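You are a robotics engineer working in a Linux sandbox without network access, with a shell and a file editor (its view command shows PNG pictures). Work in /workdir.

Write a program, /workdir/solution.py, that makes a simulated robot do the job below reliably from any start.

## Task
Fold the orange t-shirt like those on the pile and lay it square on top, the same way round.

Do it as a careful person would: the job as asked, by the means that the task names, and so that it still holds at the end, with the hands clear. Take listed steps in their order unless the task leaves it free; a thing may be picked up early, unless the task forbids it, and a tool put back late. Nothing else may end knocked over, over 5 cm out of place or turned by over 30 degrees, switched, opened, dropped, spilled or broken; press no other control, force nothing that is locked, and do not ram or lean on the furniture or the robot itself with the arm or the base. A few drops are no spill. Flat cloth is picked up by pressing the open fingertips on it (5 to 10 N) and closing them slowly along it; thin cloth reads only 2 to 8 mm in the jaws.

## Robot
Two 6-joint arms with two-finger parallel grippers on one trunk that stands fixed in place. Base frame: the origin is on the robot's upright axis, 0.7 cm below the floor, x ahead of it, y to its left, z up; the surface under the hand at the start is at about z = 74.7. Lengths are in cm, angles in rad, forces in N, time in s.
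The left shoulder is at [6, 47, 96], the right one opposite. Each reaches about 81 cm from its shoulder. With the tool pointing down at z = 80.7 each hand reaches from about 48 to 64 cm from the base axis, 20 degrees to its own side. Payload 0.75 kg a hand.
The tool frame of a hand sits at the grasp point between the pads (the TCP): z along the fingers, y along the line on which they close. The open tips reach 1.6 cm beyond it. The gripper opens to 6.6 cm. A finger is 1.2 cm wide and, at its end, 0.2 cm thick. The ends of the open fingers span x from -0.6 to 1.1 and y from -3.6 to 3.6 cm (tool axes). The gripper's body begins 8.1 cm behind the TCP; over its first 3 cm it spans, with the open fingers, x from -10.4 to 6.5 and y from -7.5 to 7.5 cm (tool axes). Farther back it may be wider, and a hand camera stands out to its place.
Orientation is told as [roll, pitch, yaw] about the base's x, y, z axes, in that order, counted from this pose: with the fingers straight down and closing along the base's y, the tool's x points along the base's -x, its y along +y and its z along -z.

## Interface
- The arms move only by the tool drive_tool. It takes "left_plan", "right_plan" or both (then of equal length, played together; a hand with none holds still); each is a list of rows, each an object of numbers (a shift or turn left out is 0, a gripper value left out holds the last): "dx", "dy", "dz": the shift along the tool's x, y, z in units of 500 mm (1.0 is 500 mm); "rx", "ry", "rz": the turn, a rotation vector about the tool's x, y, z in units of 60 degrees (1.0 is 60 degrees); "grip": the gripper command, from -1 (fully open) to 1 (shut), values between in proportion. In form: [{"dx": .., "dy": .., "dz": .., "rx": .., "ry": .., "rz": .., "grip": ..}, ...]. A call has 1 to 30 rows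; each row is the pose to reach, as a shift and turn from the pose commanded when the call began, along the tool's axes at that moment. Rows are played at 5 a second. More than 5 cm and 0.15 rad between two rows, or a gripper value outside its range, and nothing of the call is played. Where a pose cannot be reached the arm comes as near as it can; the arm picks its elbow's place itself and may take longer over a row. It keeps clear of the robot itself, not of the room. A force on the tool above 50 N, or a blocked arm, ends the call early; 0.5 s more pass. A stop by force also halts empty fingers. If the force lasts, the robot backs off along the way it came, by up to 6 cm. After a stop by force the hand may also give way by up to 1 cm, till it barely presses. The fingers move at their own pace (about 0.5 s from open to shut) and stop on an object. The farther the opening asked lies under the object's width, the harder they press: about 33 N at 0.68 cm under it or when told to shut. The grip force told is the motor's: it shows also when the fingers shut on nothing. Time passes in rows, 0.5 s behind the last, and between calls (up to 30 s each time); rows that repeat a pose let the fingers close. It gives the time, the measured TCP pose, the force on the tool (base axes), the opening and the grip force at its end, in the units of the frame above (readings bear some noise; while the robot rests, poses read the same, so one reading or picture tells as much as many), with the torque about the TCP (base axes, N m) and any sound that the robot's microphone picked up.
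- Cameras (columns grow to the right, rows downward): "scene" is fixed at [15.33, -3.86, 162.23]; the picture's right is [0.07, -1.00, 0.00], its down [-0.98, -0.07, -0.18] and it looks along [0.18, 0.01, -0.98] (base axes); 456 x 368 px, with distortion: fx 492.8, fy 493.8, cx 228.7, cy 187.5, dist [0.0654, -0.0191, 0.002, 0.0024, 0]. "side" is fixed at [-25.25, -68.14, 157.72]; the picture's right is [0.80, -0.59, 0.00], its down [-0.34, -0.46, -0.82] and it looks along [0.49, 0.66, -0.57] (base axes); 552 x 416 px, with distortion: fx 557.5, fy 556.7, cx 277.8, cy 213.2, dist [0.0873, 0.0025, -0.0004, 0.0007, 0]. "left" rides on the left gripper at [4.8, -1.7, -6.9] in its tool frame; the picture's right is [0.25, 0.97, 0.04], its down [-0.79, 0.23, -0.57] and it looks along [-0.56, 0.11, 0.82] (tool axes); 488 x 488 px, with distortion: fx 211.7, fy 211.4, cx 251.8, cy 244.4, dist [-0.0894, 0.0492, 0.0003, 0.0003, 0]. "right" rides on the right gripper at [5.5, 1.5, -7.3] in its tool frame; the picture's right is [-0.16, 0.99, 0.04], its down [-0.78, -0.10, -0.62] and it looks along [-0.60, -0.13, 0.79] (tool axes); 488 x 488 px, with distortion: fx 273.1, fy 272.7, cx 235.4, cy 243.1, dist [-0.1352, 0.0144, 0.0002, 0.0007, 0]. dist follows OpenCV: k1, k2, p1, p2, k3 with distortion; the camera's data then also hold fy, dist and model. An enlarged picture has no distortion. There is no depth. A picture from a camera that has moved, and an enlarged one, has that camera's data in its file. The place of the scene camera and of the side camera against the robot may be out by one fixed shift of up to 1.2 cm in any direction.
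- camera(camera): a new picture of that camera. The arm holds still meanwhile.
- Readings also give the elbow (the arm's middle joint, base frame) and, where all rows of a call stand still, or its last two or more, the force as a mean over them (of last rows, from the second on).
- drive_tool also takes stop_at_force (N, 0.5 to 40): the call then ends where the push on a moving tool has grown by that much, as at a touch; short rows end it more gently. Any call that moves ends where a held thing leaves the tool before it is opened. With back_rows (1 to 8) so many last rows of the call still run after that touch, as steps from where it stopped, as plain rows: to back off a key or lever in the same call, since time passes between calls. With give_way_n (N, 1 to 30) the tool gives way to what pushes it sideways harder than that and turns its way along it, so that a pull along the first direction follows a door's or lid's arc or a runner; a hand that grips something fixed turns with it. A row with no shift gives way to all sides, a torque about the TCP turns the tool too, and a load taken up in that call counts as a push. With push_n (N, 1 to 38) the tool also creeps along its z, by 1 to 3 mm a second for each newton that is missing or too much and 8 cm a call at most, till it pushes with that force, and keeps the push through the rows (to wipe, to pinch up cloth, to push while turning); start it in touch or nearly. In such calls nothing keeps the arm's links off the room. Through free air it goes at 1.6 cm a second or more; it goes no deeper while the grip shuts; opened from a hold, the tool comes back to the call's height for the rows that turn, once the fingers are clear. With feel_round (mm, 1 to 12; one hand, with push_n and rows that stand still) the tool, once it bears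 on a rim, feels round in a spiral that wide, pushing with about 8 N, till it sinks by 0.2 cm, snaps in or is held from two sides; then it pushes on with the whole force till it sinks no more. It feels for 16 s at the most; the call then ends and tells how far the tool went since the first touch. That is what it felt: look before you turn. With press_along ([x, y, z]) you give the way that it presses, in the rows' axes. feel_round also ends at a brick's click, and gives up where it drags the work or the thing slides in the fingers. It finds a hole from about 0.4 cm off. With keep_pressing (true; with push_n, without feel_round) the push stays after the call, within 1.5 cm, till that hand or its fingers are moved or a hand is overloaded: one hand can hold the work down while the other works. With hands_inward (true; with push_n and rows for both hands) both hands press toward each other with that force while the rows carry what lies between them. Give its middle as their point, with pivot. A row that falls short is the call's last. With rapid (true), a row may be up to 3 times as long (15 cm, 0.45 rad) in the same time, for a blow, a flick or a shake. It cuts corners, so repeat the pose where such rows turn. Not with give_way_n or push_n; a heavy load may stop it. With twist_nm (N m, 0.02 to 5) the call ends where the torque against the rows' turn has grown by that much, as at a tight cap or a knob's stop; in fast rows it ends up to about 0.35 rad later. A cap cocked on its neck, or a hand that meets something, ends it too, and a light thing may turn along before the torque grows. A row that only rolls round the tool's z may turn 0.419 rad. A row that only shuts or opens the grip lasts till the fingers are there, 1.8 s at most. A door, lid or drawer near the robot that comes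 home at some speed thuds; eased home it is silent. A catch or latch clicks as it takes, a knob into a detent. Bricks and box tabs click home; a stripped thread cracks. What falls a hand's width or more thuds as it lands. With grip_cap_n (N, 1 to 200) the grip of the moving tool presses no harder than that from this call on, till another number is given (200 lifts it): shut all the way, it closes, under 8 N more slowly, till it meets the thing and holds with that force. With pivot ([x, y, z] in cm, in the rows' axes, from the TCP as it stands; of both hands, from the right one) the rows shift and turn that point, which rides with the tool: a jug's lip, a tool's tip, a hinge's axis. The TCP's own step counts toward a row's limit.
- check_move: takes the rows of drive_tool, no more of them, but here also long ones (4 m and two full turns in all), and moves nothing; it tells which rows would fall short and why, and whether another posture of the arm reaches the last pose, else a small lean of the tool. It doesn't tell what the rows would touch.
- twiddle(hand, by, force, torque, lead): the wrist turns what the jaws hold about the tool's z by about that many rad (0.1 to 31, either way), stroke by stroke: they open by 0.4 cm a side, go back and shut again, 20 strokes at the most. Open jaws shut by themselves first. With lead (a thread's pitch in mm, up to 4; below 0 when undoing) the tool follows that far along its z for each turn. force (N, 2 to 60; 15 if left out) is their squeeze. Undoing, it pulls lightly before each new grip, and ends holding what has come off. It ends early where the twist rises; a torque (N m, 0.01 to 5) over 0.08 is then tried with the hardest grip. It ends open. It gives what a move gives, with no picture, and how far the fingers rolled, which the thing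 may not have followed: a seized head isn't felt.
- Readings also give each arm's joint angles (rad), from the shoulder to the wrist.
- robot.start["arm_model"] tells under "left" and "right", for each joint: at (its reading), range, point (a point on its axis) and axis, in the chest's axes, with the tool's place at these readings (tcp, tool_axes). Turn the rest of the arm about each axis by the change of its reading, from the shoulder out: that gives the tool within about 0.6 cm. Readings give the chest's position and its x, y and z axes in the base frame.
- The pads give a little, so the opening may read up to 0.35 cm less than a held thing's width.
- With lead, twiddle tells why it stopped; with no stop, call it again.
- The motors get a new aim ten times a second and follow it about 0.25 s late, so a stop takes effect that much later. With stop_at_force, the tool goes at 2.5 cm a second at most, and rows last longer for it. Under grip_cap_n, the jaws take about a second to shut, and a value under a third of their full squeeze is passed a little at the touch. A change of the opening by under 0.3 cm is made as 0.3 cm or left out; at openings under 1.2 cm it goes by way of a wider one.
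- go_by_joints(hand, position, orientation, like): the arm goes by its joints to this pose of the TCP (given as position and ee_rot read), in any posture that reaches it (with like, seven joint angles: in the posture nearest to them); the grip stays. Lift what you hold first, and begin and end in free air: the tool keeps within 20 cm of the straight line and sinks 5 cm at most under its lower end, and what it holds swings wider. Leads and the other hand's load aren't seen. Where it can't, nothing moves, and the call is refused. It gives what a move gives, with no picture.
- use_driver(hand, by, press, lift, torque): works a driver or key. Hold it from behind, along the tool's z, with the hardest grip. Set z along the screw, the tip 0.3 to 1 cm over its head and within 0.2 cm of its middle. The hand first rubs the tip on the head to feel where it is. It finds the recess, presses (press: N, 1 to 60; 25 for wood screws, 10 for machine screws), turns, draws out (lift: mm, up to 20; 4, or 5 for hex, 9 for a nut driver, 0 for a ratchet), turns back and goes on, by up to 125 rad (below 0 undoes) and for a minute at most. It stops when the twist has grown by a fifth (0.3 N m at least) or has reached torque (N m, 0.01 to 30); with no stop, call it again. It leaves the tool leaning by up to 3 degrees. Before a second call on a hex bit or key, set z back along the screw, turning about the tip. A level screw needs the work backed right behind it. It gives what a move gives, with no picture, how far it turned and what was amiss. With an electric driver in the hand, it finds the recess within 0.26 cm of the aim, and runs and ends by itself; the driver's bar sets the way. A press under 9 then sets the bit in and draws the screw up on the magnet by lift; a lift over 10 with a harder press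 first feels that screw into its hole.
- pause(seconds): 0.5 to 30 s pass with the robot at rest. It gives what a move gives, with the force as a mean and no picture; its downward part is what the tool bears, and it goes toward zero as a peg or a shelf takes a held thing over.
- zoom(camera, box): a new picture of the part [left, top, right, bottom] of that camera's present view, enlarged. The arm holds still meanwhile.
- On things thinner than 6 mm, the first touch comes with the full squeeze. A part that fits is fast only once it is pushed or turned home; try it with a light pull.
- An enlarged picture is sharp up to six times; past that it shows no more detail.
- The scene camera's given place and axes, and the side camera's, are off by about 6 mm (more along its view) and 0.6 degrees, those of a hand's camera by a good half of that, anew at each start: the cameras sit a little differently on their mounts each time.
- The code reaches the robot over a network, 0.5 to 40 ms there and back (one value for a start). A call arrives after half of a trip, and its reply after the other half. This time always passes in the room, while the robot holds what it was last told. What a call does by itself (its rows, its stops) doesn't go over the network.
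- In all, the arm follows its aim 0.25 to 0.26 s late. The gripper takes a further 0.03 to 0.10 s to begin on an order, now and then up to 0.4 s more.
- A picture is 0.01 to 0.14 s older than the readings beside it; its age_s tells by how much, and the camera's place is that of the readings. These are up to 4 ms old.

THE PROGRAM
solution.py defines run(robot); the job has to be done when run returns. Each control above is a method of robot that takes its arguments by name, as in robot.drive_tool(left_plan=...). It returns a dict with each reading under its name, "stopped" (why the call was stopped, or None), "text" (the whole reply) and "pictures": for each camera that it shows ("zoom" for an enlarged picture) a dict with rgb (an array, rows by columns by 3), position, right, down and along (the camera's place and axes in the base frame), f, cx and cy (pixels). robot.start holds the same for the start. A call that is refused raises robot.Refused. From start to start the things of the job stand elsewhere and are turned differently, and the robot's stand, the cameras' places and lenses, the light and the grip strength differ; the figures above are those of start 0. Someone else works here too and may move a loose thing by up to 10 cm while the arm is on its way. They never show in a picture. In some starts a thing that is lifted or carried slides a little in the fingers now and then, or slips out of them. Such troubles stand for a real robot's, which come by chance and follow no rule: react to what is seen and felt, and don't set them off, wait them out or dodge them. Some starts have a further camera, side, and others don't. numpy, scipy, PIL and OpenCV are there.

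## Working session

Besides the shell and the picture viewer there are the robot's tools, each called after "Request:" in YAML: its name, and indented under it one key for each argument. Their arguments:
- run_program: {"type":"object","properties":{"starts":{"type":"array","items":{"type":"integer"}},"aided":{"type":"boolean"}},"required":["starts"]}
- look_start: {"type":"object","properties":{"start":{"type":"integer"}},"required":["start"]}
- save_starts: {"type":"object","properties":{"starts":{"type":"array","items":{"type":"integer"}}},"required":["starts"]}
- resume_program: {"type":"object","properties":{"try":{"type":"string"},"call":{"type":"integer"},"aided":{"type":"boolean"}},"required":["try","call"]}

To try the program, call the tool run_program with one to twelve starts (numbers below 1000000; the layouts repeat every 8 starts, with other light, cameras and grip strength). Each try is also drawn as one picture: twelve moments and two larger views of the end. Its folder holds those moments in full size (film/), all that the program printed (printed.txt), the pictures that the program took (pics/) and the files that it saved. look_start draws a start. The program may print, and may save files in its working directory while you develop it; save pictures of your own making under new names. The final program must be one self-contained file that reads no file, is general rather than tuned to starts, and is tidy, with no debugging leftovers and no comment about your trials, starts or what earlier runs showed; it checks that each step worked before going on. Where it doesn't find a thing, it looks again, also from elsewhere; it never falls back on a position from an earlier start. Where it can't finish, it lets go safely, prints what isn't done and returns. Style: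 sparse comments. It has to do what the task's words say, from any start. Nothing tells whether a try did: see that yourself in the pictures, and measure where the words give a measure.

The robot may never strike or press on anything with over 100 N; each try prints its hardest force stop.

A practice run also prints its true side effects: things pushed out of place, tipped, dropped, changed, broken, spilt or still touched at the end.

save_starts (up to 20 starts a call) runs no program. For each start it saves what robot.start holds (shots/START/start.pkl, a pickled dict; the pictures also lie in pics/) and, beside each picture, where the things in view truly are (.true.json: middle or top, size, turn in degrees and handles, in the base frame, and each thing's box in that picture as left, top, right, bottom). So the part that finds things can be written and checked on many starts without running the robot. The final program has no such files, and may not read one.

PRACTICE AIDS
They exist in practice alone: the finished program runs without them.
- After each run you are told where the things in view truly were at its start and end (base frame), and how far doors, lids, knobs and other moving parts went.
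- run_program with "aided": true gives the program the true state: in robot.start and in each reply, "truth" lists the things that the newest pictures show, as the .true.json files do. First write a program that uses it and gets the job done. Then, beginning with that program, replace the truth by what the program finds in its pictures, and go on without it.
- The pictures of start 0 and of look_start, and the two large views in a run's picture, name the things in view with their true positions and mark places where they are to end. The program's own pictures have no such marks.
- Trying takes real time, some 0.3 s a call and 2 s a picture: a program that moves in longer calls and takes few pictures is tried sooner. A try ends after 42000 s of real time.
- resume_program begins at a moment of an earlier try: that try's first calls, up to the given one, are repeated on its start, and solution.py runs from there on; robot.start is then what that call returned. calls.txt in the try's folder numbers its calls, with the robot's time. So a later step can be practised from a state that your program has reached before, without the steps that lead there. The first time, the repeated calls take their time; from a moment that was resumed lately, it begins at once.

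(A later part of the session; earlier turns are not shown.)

View /workdir/m.png

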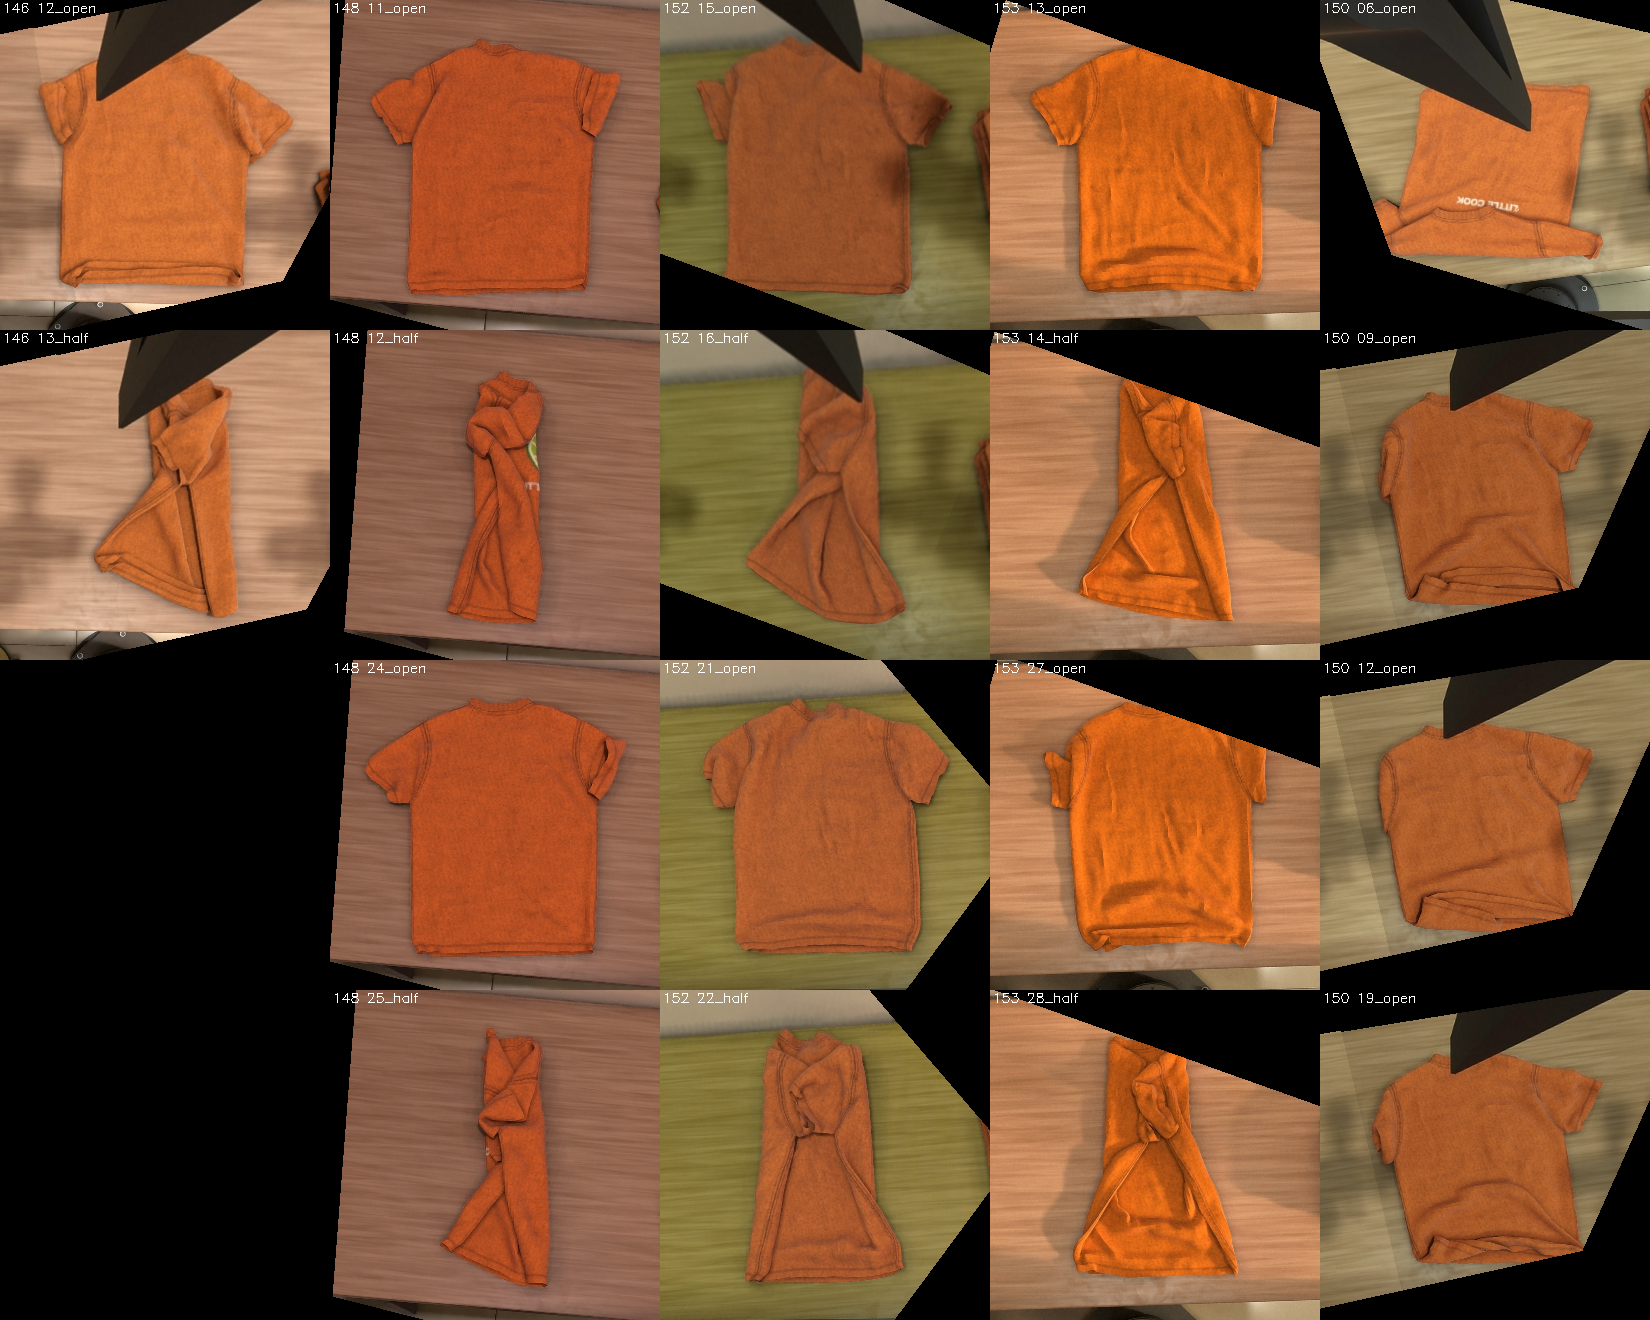

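```bash
cd /workdir/dev; cat motion.py; cat t_half.py
```

```text
import pickle  #D
import time
from itertools import permutations

import cv2
import numpy as np
from scipy import ndimage
from scipy.optimize import least_squares
from scipy.spatial.transform import Rotation as Rot

DOWN = np.diag([-1., 1., -1.])
UP = np.array([0., 0., 1.])
OPEN, SHUT = -1., 1.
HAND_LENGTH, ARM_REACH, TIP, JAWS = 20., 59.3, 1.6, 6.6
BODY = np.array([[x, side * y, z] for x, y in ((-10.4, 2.5), (6.5, 2.5), (-2, 7.5), (2, 7.5)) for side in (1, -1) for z in (-8.1, -11.1)])
FLANKS = np.array([[6.5, 0, -8.1], [-10.4, 0, -8.1], [0, 7.5, -8.1], [0, -7.5, -8.1]])
ROBOT_FRONT = 18.4
LOG = open('log.txt', 'w'); TRACK = []; T0 = time.time()  #D
def log(*a): print(*a, file=LOG, flush=True)  #D
np.set_printoptions(precision=2, suppress=True, linewidth=200)  #D


def unit(v):
    v = np.asarray(v, float)
    return v / max(np.linalg.norm(v), 1e-9)


def distance(a, b):
    return np.linalg.norm(np.subtract(a, b), axis=-1)


def heading(v):
    return np.arctan2(v[1], v[0])


def wrap(a, period=2 * np.pi):
    return (a + period / 2) % period - period / 2


def turn(vector):
    return Rot.from_rotvec(vector).as_matrix()


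def at(xy, z):
    return np.array([xy[0], xy[1], z], float)


def upright(yaw, tilt=0):
    """The fingers down, closing across the heading yaw, and tilted towards that heading."""
    return turn(yaw * UP) @ turn([0, -tilt, 0]) @ DOWN


def opening(gap):
    return 1 - 2 * gap / JAWS


def between(a, b, step, angle):
    """Evenly spaced rows that lead from row a to row b."""
    spins = {h: Rot.from_matrix(b[h][1] @ a[h][1].T).as_rotvec() for h in a}
    count = int(np.ceil(max(max(1, distance(a[h][0], b[h][0]) / step, np.linalg.norm(spins[h]) / angle) for h in a)))
    return [{h: (a[h][0] + t * (b[h][0] - a[h][0]), turn(t * spins[h]) @ a[h][1], a[h][2] + t * (b[h][2] - a[h][2])) for h in a}
            for t in np.arange(1, count + 1) / count]


class Hand:
    def __init__(self, name, start):
        self.name = name
        self.side = 1 if name == 'left' else -1
        self.shoulder = np.array(start['chest position']) + start['arm_model'][name]['point'][1]
        self.grip = OPEN
        self.read(start)
        self.pos, self.rot = self.seen_pos, self.seen_rot
        self.adrift = True

    def read(self, reply):
        self.seen_pos = np.array(reply[self.name + '_position'], float)
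        self.seen_rot = Rot.from_euler('xyz', reply[self.name + '_ee_rot']).as_matrix() @ DOWN
        self.gap = reply[self.name + '_finger_gap']
        self.roll = self.side * reply[self.name + '_joint angles'][-1]
        self.force = np.array(reply[self.name + '_contact_force'], float)

    @property
    def yaw(self):
        return heading(self.rot[:, 1]) - np.pi / 2

    @property
    def lag(self):
        return self.pos - self.seen_pos

    @property
    def fingertips(self):
        return self.seen_pos + TIP * self.seen_rot[:, 2]

    @property
    def lower_tip(self):
        return self.fingertips - np.copysign(self.gap / 2 + .3, self.seen_rot[2, 1]) * self.seen_rot[:, 1]

    @property
    def unrolled(self):
        """The present orientation, with the wrist's last joint turned back from near its end."""
        return self.rot @ turn((self.roll - np.clip(self.roll, -.8, .8)) * UP)

    def order(self, pos, rot, grip):
        shift = self.rot.T @ (pos - self.pos) / 50
        spin = Rot.from_matrix(self.rot.T @ rot).as_rotvec() / (np.pi / 3)
        return dict(zip(('dx', 'dy', 'dz', 'rx', 'ry', 'rz', 'grip'), map(float, [*shift, *spin, np.clip(grip, OPEN, SHUT)])))

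    def outward(self, pos):
        return heading(np.asarray(pos)[:2] - self.shoulder[:2])

    def stretch(self, pos, rot):
        """Distance of the wrist from the shoulder; more where the shoulder or the wrist would bend too far."""
        wrist = pos - HAND_LENGTH * rot[..., 2] - self.shoulder
        length, flat = np.linalg.norm(wrist, axis=-1), np.linalg.norm(wrist[..., :2], axis=-1)
        rise, elbow = np.arcsin(wrist[..., 2] / length), np.arccos(np.minimum(length / 60, 1))
        lean = np.sum(wrist[..., :2] * rot[..., :2, 2], axis=-1) / flat
        bend = np.arccos(np.clip(lean * np.cos(rise - elbow) + rot[..., 2, 2] * np.sin(rise - elbow), -1, 1))
        return np.maximum(length, ARM_REACH + 10 * np.maximum(.13 - rise - elbow, bend - 2.12))

    def reaching(self, pos, rot, slack=0, beyond=0):
        """rot, leaned away from the shoulder as far as is needed to reach pos."""
        if self.stretch(pos - beyond * rot[:, 2], rot) <= ARM_REACH + slack:
            return rot
        a = self.outward(pos)
        options = Rot.from_rotvec(np.outer(np.arange(0, 2, .02), [np.sin(a), -np.cos(a), 0])).as_matrix() @ rot
        return options[np.argmin(np.maximum(self.stretch(pos - beyond * options[..., 2], options), ARM_REACH))]

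    def touching(self, spot, rot):
        """The pose that brings the fingertips to spot."""
        rot = self.reaching(spot, rot, beyond=TIP)
        return spot - TIP * rot[:, 2], rot

    def first_to_reach(self, spots, rots):
        """The first orientation in which the fingertips get to these spots, with the hand clear of the robot's front."""
        def fits(pos, rot):
            return self.stretch(pos, rot) <= ARM_REACH - .5 and pos[0] + (FLANKS @ rot[0]).min() > ROBOT_FRONT
        return next((rot for rot in rots if all(fits(spot - TIP * rot[:, 2], rot) for spot in spots)), None)

    def pinching(self, spots, way, lean):
        """Orientation that sets both fingertips down there, closing along that way as nearly as reach allows and leaning along it."""
        out = self.outward(spots[0])
        off = wrap(heading(way) + np.pi / 2 - out, np.pi)
        rots = (upright(out + share * off, sign * tilt) for share in (1, .8, .6, .4, .2, 0, -.4, -.8)
                for tilt in np.arange(0, .4 if share > .5 else .66, .03) for sign in (1, -1))
        return self.first_to_reach(spots, (turn(np.copysign(lean, rot[:2, 1] @ way) * np.cross(rot[:, 1], UP)) @ rot for rot in rots))


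class Rig:
    def __init__(self, robot):
        self.robot = robot
        self.hands = self.left, self.right = Hand('left', robot.start), Hand('right', robot.start)
        self.last = robot.start
        self.floor = -np.inf

    def note(self, reply):
        self.last = reply
        for hand in self.hands:
            hand.read(reply)

    def kept_clear(self, pos, rot, grip):
        """The row, moved off the table and off the robot's front."""
        half = JAWS * (1 - grip) / 4 + .3
        tips = np.array([[0, half, TIP], [0, -half, TIP]])
        lowest = pos[2] + min((tips @ rot[2]).min(), (BODY @ rot[2]).min() - 1.5)
        return pos + np.maximum(0, [ROBOT_FRONT - pos[0] - (FLANKS @ rot[0]).min(), 0, self.floor - lowest]), rot, grip

    def play(self, rows, **options):
        """Drive through rows that give (pos, rot, grip) for each hand; False if the robot stopped on the way."""
        for first in range(0, len(rows), 30):
            part = rows[first:first + 30]
            plans = {hand.name + '_plan': [hand.order(*row[hand]) for row in part] for hand in part[0]}
            t = time.time()  #D
            self.note(self.robot.drive_tool(**plans, **options))
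            stopped = self.last['stopped'] or 'out of reach' in self.last['text']
            for hand, end in part[-1].items():
                hand.pos, hand.rot, hand.grip = end
                if stopped:
                    hand.pos, hand.rot, hand.adrift = hand.seen_pos, hand.seen_rot, True
                log('  %s t%.1f (%.0fs) cmd %s err %s F %s gap %.2f %s' % (hand.name[0], self.last['clock'], time.time() - t, hand.pos.round(1), -hand.lag.round(1), hand.force, hand.gap, options or ''))  #D
            TRACK.extend((h.name, [r[h] for r in part], self.last.get(h.name + '_joint angles'), h.seen_pos, h.seen_rot, h.force, dict(options), stopped) for h in part[0])  #D
            extra = [l for l in self.last['text'].split('\n') if l and not l.startswith(('left_', 'right_', 'clock', 'chest', 'left joints', 'right joints')) and 'stops so far' not in l]  #D
            if extra or self.last['stopped']: log('  !', self.last['stopped'], extra)  #D
            if stopped:
                return False
        return True

    def move(self, routes, step=4.4, rest=0, **options):
        """routes: for each hand a list of (pos, rot[, grip]), None for as before; legs of both hands run in step."""
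        rows = [{hand: (hand.pos, hand.rot, hand.grip) for hand in routes}]
        pace = 2.2 if options.get('rapid') else 1
        for leg in zip(*routes.values()):
            goals = {}
            for hand, goal in zip(routes, leg):
                pos, rot, grip = (old if new is None else np.asarray(new, float) for old, new in zip(rows[-1][hand], (*goal, None)))
                goals[hand] = pos, hand.reaching(pos, rot), grip
            for row in between(rows[-1], goals, step, .135 * pace):
                row = {h: self.kept_clear(pos, h.reaching(pos, rot, .3), grip) for h, (pos, rot, grip) in row.items()}
                rows += between(rows[-1], row, 4.9 * pace, .148 * pace)
        return self.play(rows[1:] + rows[-1:] * rest, **options)

    def steer(self, goals, rounds=2, **options):
        """Bring hands to (pos, rot), making up for the give of the joints."""
        for _ in range(rounds):
            self.move({h: [(pos + h.lag, rot)] for h, (pos, rot) in goals.items()}, **options)
            if all(distance(h.seen_pos, pos) < .4 for h, (pos, _) in goals.items()):
                break

    def settle(self, hand):
        """Make the commanded pose known again after a stop or a push."""
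        if hand.adrift:
            angles = Rot.from_matrix(hand.rot @ DOWN.T).as_euler('xyz')
            self.note(self.robot.go_by_joints(hand=hand.name, position=hand.pos.tolist(), orientation=angles.tolist()))
            hand.adrift = False
import glob,re,sys,numpy as np
np.set_printoptions(precision=1,suppress=True,linewidth=200)
num=lambda s:[float(x) for x in re.findall(r'-?\d+\.?\d*',s)]
for a in sys.argv[1:]:
  for D in sorted(glob.glob(f'/workdir/runs/{a}*')):
    S=[]; cur=None
    for l in open(D+'/log.txt'):
        if l.startswith('BODY'): B=num(l); S=[]
        if l.startswith('sleeve'): cur=dict(n=num(l)); S.append(cur)
        elif cur is not None and 'push_n' in l: cur['gap']=num(l.split('gap')[1])[0]
        elif cur is not None and l.startswith('over'): cur['over']=num(l)
        elif l.startswith('half') and len(S)==2:
            e=np.array(num(l)[:14]).reshape(2,7); out=D[14:].replace('start','').ljust(8)
            for i,s in enumerate(S):
                n=s['n']; d=np.hypot(n[4]-6,n[5]-47*n[0])
                out+=' | span %.0f at %.1f %.1f d %.1f gap %.2f  err %5.1f %5.1f %5.1f'%(B[5+i],n[1],abs(n[2]),d,s['gap'],*(e[i,[0,3,6]]-n[3]))
            print(out); S=[]; cur=None
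```

```bash
cd /workdir/dev; python3 t_half.py 051 052 053 054 055; awk '/^DO fold/{n++} n==1' ../runs/055_start148/log.txt | head -60 | cut -c1-170
```

```text
DO fold
sleeve 1 [[-14.5  17.8]] 8.690363956470351 [[59.25 -0.54]]
pinch left [60.16 17.69] -89 [-5. -9.  2.]
  l t265.4 (4s) cmd [59.7 22.4 79.9] err [-0.4 -0.  -0.8] F [ 0.8 -0.3  1.7] gap 5.02 
  l t266.2 (2s) cmd [60.1 20.4 77.4] err [-0.9  0.5 -1.2] F [-9.4  4.5  2.6] gap 5.02 
  l t266.9 (6s) cmd [60.6 19.9 77.8] err [-0.7  0.5 -1.3] F [-10.5   5.7   2. ] gap 5.02 
  l t269.4 (26s) cmd [60.7 17.4 77.6] err [ 0.3  0.7 -1.8] F [-11.4   7.1   9.1] gap 0.27 {'push_n': 6}
  l t271.3 (24s) cmd [58.8  7.8 86.6] err [-0.8  0.5 -4.2] F [-0.6  1.2 -2.8] gap 0.27 
  l t272.4 (13s) cmd [59.8  8.  89.8] err [-0.8 -0.2 -3.9] F [ 0.4 -1.3 -2.5] gap 0.27 
over [[0.0, -0.7, 10.6]]
  l t273.7 (18s) cmd [59.3  2.8 84. ] err [-0.3  0.5 -2.3] F [-9.5 10.5  2.5] gap 0.27 
over [[0.5, 0.7, 6.5]]
  l t275.0 (16s) cmd [58.5 -1.  79.4] err [-0.2  0.6 -2.1] F [-4.5  4.9  4. ] gap 0.27 
over [[0.1, 0.1, 2.2]]
  l t276.3 (16s) cmd [58.5 -3.8 80. ] err [-0.   0.6 -1.8] F [ 0.9 -0.7  1.7] gap 2.43 
  l t277.4 (14s) cmd [58.5 -3.8 90. ] err [-0.3  0.6 -4.8] F [ 1.2 -1.2 -3.7] gap 2.43 
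  l t282.2 (14s) cmd [ 30.  45. 112.] err [ 0.2 -0.2 -1.3] F [ 3.8 -0.7  2.5] gap 6.61 
sleeve -1 [[-14.  -17.1]] 8.690363956470351 [[59.75 -0.4 ]]
pinch right [ 61.22 -17.19] 91 [  5. -12.  -0.]
  r t286.1 (2s) cmd [ 60.8 -21.9  79.9] err [-0.3 -0.2 -0.7] F [1.5 0.6 2.2] gap 5.17 
  r t286.8 (4s) cmd [ 61.  -19.7  77.2] err [-0.7 -0.4 -1.2] F [-10.1  -5.7   2.3] gap 5.17 
  r t287.5 (9s) cmd [ 61.5 -19.5  77.8] err [-0.7 -0.4 -1.2] F [-11.5  -6.2   3. ] gap 5.17 
  r t290.0 (34s) cmd [ 61.4 -17.   77.6] err [ 0.4 -0.6 -1.8] F [-11.   -7.5   8.8] gap 0.38 {'push_n': 6}
  r t292.0 (35s) cmd [59.5 -8.1 84.8] err [-0.8 -0.6 -3.9] F [ 0.5  0.2 -3.9] gap 0.38 
  r t293.0 (15s) cmd [60.6 -8.2 87.8] err [-0.6 -0.2 -3.9] F [12.2 11.2 -2.6] gap 0.38 
over [[0.2, 0.3, 8.6]]
  r t294.1 (24s) cmd [59.7 -4.2 83.8] err [-0.4 -0.4 -2. ] F [-10.1  -9.1   2.1] gap 0.38 
over [[0.2, -0.2, 6.5]]
  r t295.2 (15s) cmd [59.2 -1.8 79.7] err [-0.2 -0.5 -1.7] F [-4.2 -4.7  3.5] gap 0.38 
over [[0.2, -0.1, 2.8]]
  r t297.0 (24s) cmd [59.1  2.9 80.3] err [-0.1 -0.7 -2.1] F [-5.9 -8.4  4. ] gap 2.47 
  r t298.1 (14s) cmd [59.1  2.9 90.3] err [-0.2 -0.6 -4.5] F [ 0.1 -0.2 -4.8] gap 2.47 
  r t302.6 (33s) cmd [ 30. -45. 112.] err [ 0.4  0.4 -1.1] F [4.2 0.  2.1] gap 6.57 
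  l t304.5 (1s) cmd [ 30.  45. 112.] err [-0.1 -0.1 -0.6] F [-2.5 -0.1 -2.9] gap 6.61 
  r t304.5 (1s) cmd [ 30. -45. 112.] err [-0.   0.1 -0.8] F [ 0.7  0.  -1.8] gap 6.57 
  l t306.5 (1s) cmd [ 34.  21. 119.] err [ 0.2  0.3 -0.9] F [-5.3  5.5 -6.7] gap 6.61 
  r t306.5 (1s) cmd [ 34. -21. 119.] err [ 0.2 -0.1 -0.8] F [-6.1 -6.2 -6.9] gap 6.57 
  l t307.7 (1s) cmd [ 37.5  20.  120. ] err [ 0.2  0.3 -0.7] F [-6.3  6.6 -7.5] gap 6.61 
  r t307.7 (1s) cmd [ 37.5 -20.  120. ] err [ 0.2 -0.1 -0.8] F [-5.2 -6.  -5. ] gap 6.57 
  l t309.0 (1s) cmd [ 41.  19. 120.] err [ 0.2  0.2 -0.6] F [ 2.9 -1.4  3.6] gap 6.61 
  r t309.0 (1s) cmd [ 41. -19. 120.] err [ 0.2  0.  -0.6] F [2.7 1.3 4.6] gap 6.57 
LOOK 12 half area 578 [[35.8, -3.0, 76.1], [30.5, 11.7, 75.6], [60.2, 1.5, 75.6], [67.0, 4.9, 75.6]] [74.7, -1.9, 74.1] 0.35 real 2490
 slabs [[39.3, -43.6], [39.5, -43.7], [40.0, -42.7]]
half [[8.7, 8.6, 8.7, 8.7, 9.5, 9.4, 8.2], [3.0, 2.8, 0.9, 0.2, 0.9, 2.8, 3.5]] 8.690363956470351
SETBACK a sleeve is not folded in
  l t312.9 (2s) cmd [ 41.  19. 130.] err [ 0.7 -0.3 -1.8] F [ 0.2 -0.2 -3.6] gap 6.61 
  r t312.9 (2s) cmd [ 41. -19. 130.] err [ 0.7  0.4 -1.8] F [ 1.7 -0.1 -2.4] gap 6.57 
  l t316.4 (3s) cmd [ 30.  45. 112.] err [ 0.1 -0.3 -0.3] F [ 4.6 -1.1  3.2] gap 6.61 
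  r t316.4 (3s) cmd [ 30. -45. 112.] err [ 0.3  0.2 -0.4] F [4.8 0.9 2.7] gap 6.57 
  l t317.6 (1s) cmd [ 30.  45. 112.] err [ 0.1 -0.1 -0.4] F [ 2.4 -0.6  1.9] gap 6.61 
  r t317.6 (1s) cmd [ 30. -45. 112.] err [ 0.2  0.  -0.4] F [3.4 0.5 2.4] gap 6.57 
  l t319.6 (1s) cmd [ 34.  21. 119.] err [ 0.1  0.3 -0.5] F [-5.7  5.9 -7.7] gap 6.61 
  r t319.6 (1s) cmd [ 34. -21. 119.] err [-0.1 -0.1 -0.5] F [-3.7 -4.4 -6.3] gap 6.57 
  l t320.8 (1s) cmd [ 37.5  20.  120. ] err [ 0.1  0.2 -0.5] F [-5.4  6.2 -6.6] gap 6.61 
  r t320.8 (1s) cmd [ 37.5 -20.  120. ] err [ 0.   0.  -0.7] F [-6.  -6.1 -6.2] gap 6.57 
  l t322.0 (1s) cmd [ 41.  19. 120.] err [ 0.3  0.2 -0.6] F [ 2.9 -2.8  4.7] gap 6.61 
  r t322.0 (1s) cmd [ 41. -19. 120.] err [ 0.2  0.  -0.5] F [0.3 0.2 2.3] gap 6.57 
LOOK 13 open area 578 [[35.8, -3.0, 76.1], [30.5, 11.7, 75.6], [60.2, 1.5, 75.6], [67.0, 4.9, 75.6]] [74.7, -1.9, 74.1] 0.35 real 2506
 slabs [[39.3, -43.6], [39.5, -43.7], [40.0, -42.7]]
SIDES [] up FalseTraceback (most recent call last):
  File "/workdir/dev/t_half.py", line 7, in <module>
    for l in open(D+'/log.txt'):
             ~~~~^^^^^^^^^^^^^^
FileNotFoundError: [Errno 2] No such file or directory: '/workdir/runs/051_start108/log.txt'
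```

```bash
cd /workdir/dev; ls ../runs | sed 's/_.*//' | uniq -c | tail -12;  python3 t_half.py 048 049 050 052 053 054 055
```

```text
      1 044
      1 045
      1 046
      1 047
     12 048
     12 049
      1 050
      1 051
      1 052
     12 053
     12 054
     12 055
048_100  | span 20 at -12.5 17.4 d 71.0 gap 0.23  err   2.3   1.6   0.4 | span 26 at -15.0 18.9 d 71.7 gap 0.30  err  -0.2  -0.0   0.8
048_101  | span 25 at -13.0 20.5 d 71.7 gap 0.31  err   0.2   0.2   0.1 | span 27 at -15.5 20.0 d 71.8 gap 0.20  err   1.3   1.3   3.5
048_102  | span 23 at -13.0 18.4 d 71.8 gap 0.21  err   0.5   1.3   1.7 | span 19 at -12.5 16.0 d 71.4 gap 0.14  err   0.4   0.8   1.4
048_103  | span 19 at -12.5 15.6 d 68.8 gap 0.19  err   1.5   0.6   3.5 | span 23 at -14.5 18.2 d 72.0 gap 0.22  err   0.5   0.6   1.5
048_106  | span 21 at -12.5 15.9 d 71.8 gap 0.20  err  -0.2   0.5   0.5 | span 21 at -16.0 16.1 d 71.8 gap 0.20  err   1.3   1.0   2.2
048_107  | span 20 at -12.5 17.2 d 71.2 gap 0.32  err  -0.4  -0.1  -1.0 | span 20 at -12.5 16.8 d 70.9 gap 0.23  err  -0.3   0.0   0.7
048_96   | span 21 at -12.5 17.6 d 69.4 gap 0.33  err   0.7   0.5   0.3 | span 26 at -16.0 20.2 d 71.4 gap 0.20  err   0.1   0.0   0.2
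048_97   | span 22 at -12.5 18.9 d 71.5 gap 0.22  err   0.7   0.2  -0.6 | span 25 at -15.0 19.8 d 71.4 gap 0.19  err  -3.6  -3.5  -2.9
048_97   | span 20 at -12.5 16.7 d 69.3 gap 0.44  err  -1.6  -1.4  -0.8 | span 22 at -12.5 17.9 d 71.1 gap 0.25  err   0.1   0.3   0.4
048_99   | span 21 at -12.5 16.9 d 68.8 gap 0.34  err  -0.1   0.4   0.6 | span 20 at -12.5 15.5 d 69.7 gap 0.48  err   0.0  -1.5  -1.8
049_108  | span 26 at -14.0 20.0 d 71.3 gap 0.29  err  -1.3  -1.6  -1.7 | span 27 at -16.5 19.3 d 71.1 gap 0.25  err   0.5   0.3   0.0
049_109  | span 21 at -12.5 17.8 d 70.4 gap 0.32  err   0.2  -0.1  -0.4 | span 20 at -14.5 15.9 d 71.4 gap 0.32  err   1.5   1.0   2.4
049_110  | span 21 at -12.5 16.4 d 68.3 gap 0.56  err   0.3  -0.3  -0.4 | span 22 at -13.0 18.1 d 71.1 gap 0.16  err   1.6   0.9   0.3
049_111  | span 19 at -12.5 16.2 d 70.2 gap 0.28  err   1.9   1.4   1.2 | span 20 at -12.5 15.2 d 69.5 gap 0.39  err   0.6  -0.2  -1.3
049_112  | span 25 at -13.5 19.9 d 71.4 gap 0.28  err   0.3   0.6   0.7 | span 22 at -13.0 18.1 d 71.5 gap 0.30  err   1.2   0.9   0.9
049_113  | span 20 at -12.5 15.8 d 69.0 gap 0.36  err   1.2   0.2  -0.7 | span 21 at -13.5 18.2 d 71.4 gap 0.34  err  -0.1  -0.5  -0.9
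049_114  | span 22 at -12.5 16.8 d 70.9 gap 0.22  err   1.1   1.3   1.3 | span 27 at -16.5 20.2 d 71.3 gap 0.25  err  -0.4  -0.8  -1.0
049_115  | span 24 at -13.0 20.5 d 71.2 gap 0.29  err   1.8   1.1   0.4 | span 20 at -12.5 17.1 d 71.2 gap 0.26  err  -0.4  -0.8  -1.0
049_117  | span 19 at -12.5 14.9 d 67.7 gap 0.34  err   1.4  -0.4  -0.5 | span 26 at -16.0 19.6 d 71.5 gap 0.21  err   0.6   0.6   1.1
049_118  | span 25 at -13.0 20.5 d 71.4 gap 0.29  err   0.2   0.2   0.3 | span 26 at -14.5 20.0 d 71.3 gap 0.25  err  -0.4  -0.3  -0.4
049_119  | span 27 at -15.0 20.2 d 70.9 gap 0.32  err  -0.2  -0.5  -0.9 | span 26 at -14.5 19.7 d 71.3 gap 0.25  err  -1.1  -1.1  -0.8Traceback (most recent call last):
  File "/workdir/dev/t_half.py", line 7, in <module>
    for l in open(D+'/log.txt'):
             ~~~~^^^^^^^^^^^^^^
FileNotFoundError: [Errno 2] No such file or directory: '/workdir/runs/052_start109/log.txt'
```

```bash
cd /workdir/dev; python3 t_half.py 053 054 055
```

```text
053_121  | span 21 at -12.5 16.4 d 69.2 gap 0.53  err   1.1   0.5   0.6 | span 21 at -12.5 16.7 d 70.6 gap 0.61  err  -0.7  -1.9  -2.1
053_122  | span 22 at -12.5 17.3 d 70.1 gap 0.34  err  -0.3  -0.8  -1.0 | span 26 at -16.5 18.0 d 71.3 gap 0.25  err  -0.2   0.1   1.2
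053_123  | span 22 at -12.5 17.1 d 69.8 gap 0.36  err  -0.2  -0.4  -0.9 | span 20 at -12.5 15.6 d 69.2 gap 0.32  err   0.8   0.0  -1.0
053_124  | span 26 at -15.0 19.7 d 71.3 gap 0.24  err  -1.0  -1.6  -2.0 | span 26 at -15.0 19.0 d 71.3 gap 0.28  err   0.5  -0.0  -0.1
053_125  | span 22 at -12.5 19.1 d 69.2 gap 0.28  err   0.3   0.1   0.0 | span 27 at -15.0 20.1 d 71.0 gap 0.15  err   1.2   1.2   1.5
053_126  | span 19 at -12.5 15.9 d 68.5 gap 0.27  err   0.6   0.6   0.6 | span 25 at -14.0 20.3 d 71.4 gap 0.21  err   0.0  -0.4  -0.2
053_127  | span 25 at -14.0 19.9 d 71.4 gap 0.27  err   0.2  -0.2  -0.7 | span 27 at -14.5 20.0 d 71.3 gap 0.19  err   0.3   0.1   0.5
053_128  | span 20 at -12.5 17.4 d 68.6 gap 0.24  err   2.2   1.7   1.3 | span 25 at -15.5 19.5 d 71.3 gap 0.28  err   0.1   0.2   0.6
053_129  | span 24 at -13.5 19.3 d 71.3 gap 0.35  err   0.6   0.4   0.3 | span 24 at -14.0 19.8 d 71.5 gap 0.26  err  -0.5  -0.5  -0.5
053_130  | span 24 at -14.0 17.3 d 71.0 gap 0.33  err  -5.1  -7.0  -5.3 | span 26 at -16.0 18.7 d 71.2 gap 0.23  err   0.6   0.1   0.5
054_132  | span 20 at -12.5 17.1 d 69.9 gap 0.32  err  -1.3  -2.0  -2.1 | span 25 at -17.5 17.8 d 71.1 gap 0.25  err   0.1   0.4   1.6
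054_133  | span 26 at -12.5 20.5 d 71.3 gap 0.33  err   1.7   1.1   0.7 | span 20 at -13.0 17.8 d 71.4 gap 0.22  err   0.4   0.6   1.0
054_134  | span 19 at -12.5 15.5 d 69.2 gap 0.32  err   0.4   0.4   0.4 | span 21 at -12.5 17.6 d 71.1 gap 0.34  err  -0.1  -0.3  -0.9
054_135  | span 27 at -13.5 20.5 d 71.3 gap 0.42  err   1.8   1.1   0.5 | span 24 at -14.5 19.8 d 70.8 gap 0.18  err   1.5   0.7   0.0
054_136  | span 24 at -12.5 20.1 d 70.8 gap 0.30  err   1.6   1.7   1.6 | span 25 at -15.5 18.6 d 71.3 gap 0.26  err   1.0   0.5   0.6
054_137  | span 27 at -15.0 20.3 d 71.2 gap 0.43  err  -1.1  -1.5  -2.0 | span 21 at -12.5 18.3 d 71.4 gap 0.21  err   0.2   0.1  -0.3
054_138  | span 22 at -13.5 18.8 d 71.3 gap 0.34  err   0.5   0.6   0.9 | span 23 at -15.5 18.2 d 71.0 gap 0.23  err   1.5   0.7   1.0
054_139  | span 21 at -12.5 18.5 d 69.1 gap 0.33  err   0.9   0.7   0.2 | span 25 at -15.0 19.3 d 71.5 gap 0.30  err  -1.0  -1.3  -1.3
054_140  | span 26 at -13.0 20.5 d 71.3 gap 0.26  err   0.8   0.8   0.8 | span 25 at -14.5 19.4 d 71.4 gap 0.26  err   0.5   0.1   0.2
054_141  | span 22 at -12.5 17.0 d 68.7 gap 0.22  err   1.4   1.1   0.6 | span 26 at -16.0 19.4 d 71.4 gap 0.37  err   1.9   1.7   3.3
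054_142  | span 26 at -12.5 20.5 d 71.1 gap 0.31  err   1.6   1.2   1.1 | span 26 at -14.0 20.4 d 71.3 gap 0.25  err  -0.5  -0.6  -0.9
054_143  | span 26 at -14.0 20.3 d 71.1 gap 0.28  err   0.5   0.0  -0.3 | span 20 at -12.5 16.4 d 69.5 gap 0.32  err   0.4  -0.1  -0.6
055_144  | span 25 at -14.5 19.4 d 71.1 gap 0.30  err  -0.9  -0.6  -0.0 | span 24 at -13.0 17.7 d 71.0 gap 0.34  err  -0.0  -0.3  -0.7
055_145  | span 22 at -12.5 17.1 d 70.9 gap 0.25  err  -0.6  -0.2  -0.2 | span 21 at -12.5 16.1 d 71.5 gap 0.34  err   0.4  -0.7  -0.8
055_146  | span 22 at -17.0 16.5 d 71.3 gap 0.36  err  -4.2  -3.5  -2.8 | span 26 at -18.5 19.9 d 71.8 gap 0.23  err   0.7   0.6   0.2
055_147  | span 26 at -14.0 20.1 d 71.2 gap 0.27  err  -1.0  -0.8  -0.8 | span 26 at -14.5 19.8 d 71.2 gap 0.24  err   0.4   0.2  -0.5
055_148  | span 24 at -14.5 17.8 d 71.4 gap 0.27  err   0.0   0.0  -0.5 | span 23 at -14.0 17.1 d 71.1 gap 0.38  err  -5.7  -8.5  -5.2
055_148  | span 26 at -18.5 14.3 d 65.9 gap 0.23  err  -5.2  -4.7  -4.8 | span 23 at -14.5 17.4 d 71.4 gap 0.34  err  -1.7  -1.8  -2.3
055_149  | span 23 at -14.0 20.0 d 71.5 gap 0.23  err   1.6   1.4   0.7 | span 20 at -15.0 16.6 d 71.2 gap 0.34  err   0.8   0.7   0.6
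055_151  | span 22 at -13.0 18.0 d 71.2 gap 0.19  err  -0.0  -0.5  -1.0 | span 20 at -12.5 17.0 d 69.5 gap 0.24  err   2.0   1.2   0.3
055_152  | span 23 at -15.0 18.2 d 71.1 gap 0.25  err  -4.2  -4.1  -4.3 | span 24 at -13.0 19.6 d 71.1 gap 0.27  err   1.6   1.0   0.8
055_152  | span 23 at -13.0 19.9 d 71.5 gap 0.25  err   0.9   0.4   0.3 | span 23 at -13.5 18.2 d 70.8 gap 0.25  err   1.8   1.3   0.7
055_153  | span 26 at -15.5 20.1 d 71.5 gap 0.29  err  -0.6  -0.8  -1.0 | span 20 at -12.5 16.3 d 71.1 gap 0.38  err   0.8  -0.1  -1.0
055_153  | span 22 at -12.5 17.8 d 71.5 gap 0.22  err  -0.1  -0.4  -1.0 | span 20 at -13.5 16.5 d 71.1 gap 0.38  err  -1.2  -1.2  -1.6
055_154  | span 21 at -12.5 14.6 d 68.9 gap 0.20  err   1.2   1.1   1.0 | span 24 at -18.5 16.9 d 69.7 gap 0.22  err  -1.1  -1.1  -1.0
055_155  | span 20 at -12.5 17.1 d 68.2 gap 0.21  err   1.2   0.9   0.5 | span 25 at -15.0 19.3 d 71.0 gap 0.21  err  -0.5  -0.7  -0.2
```

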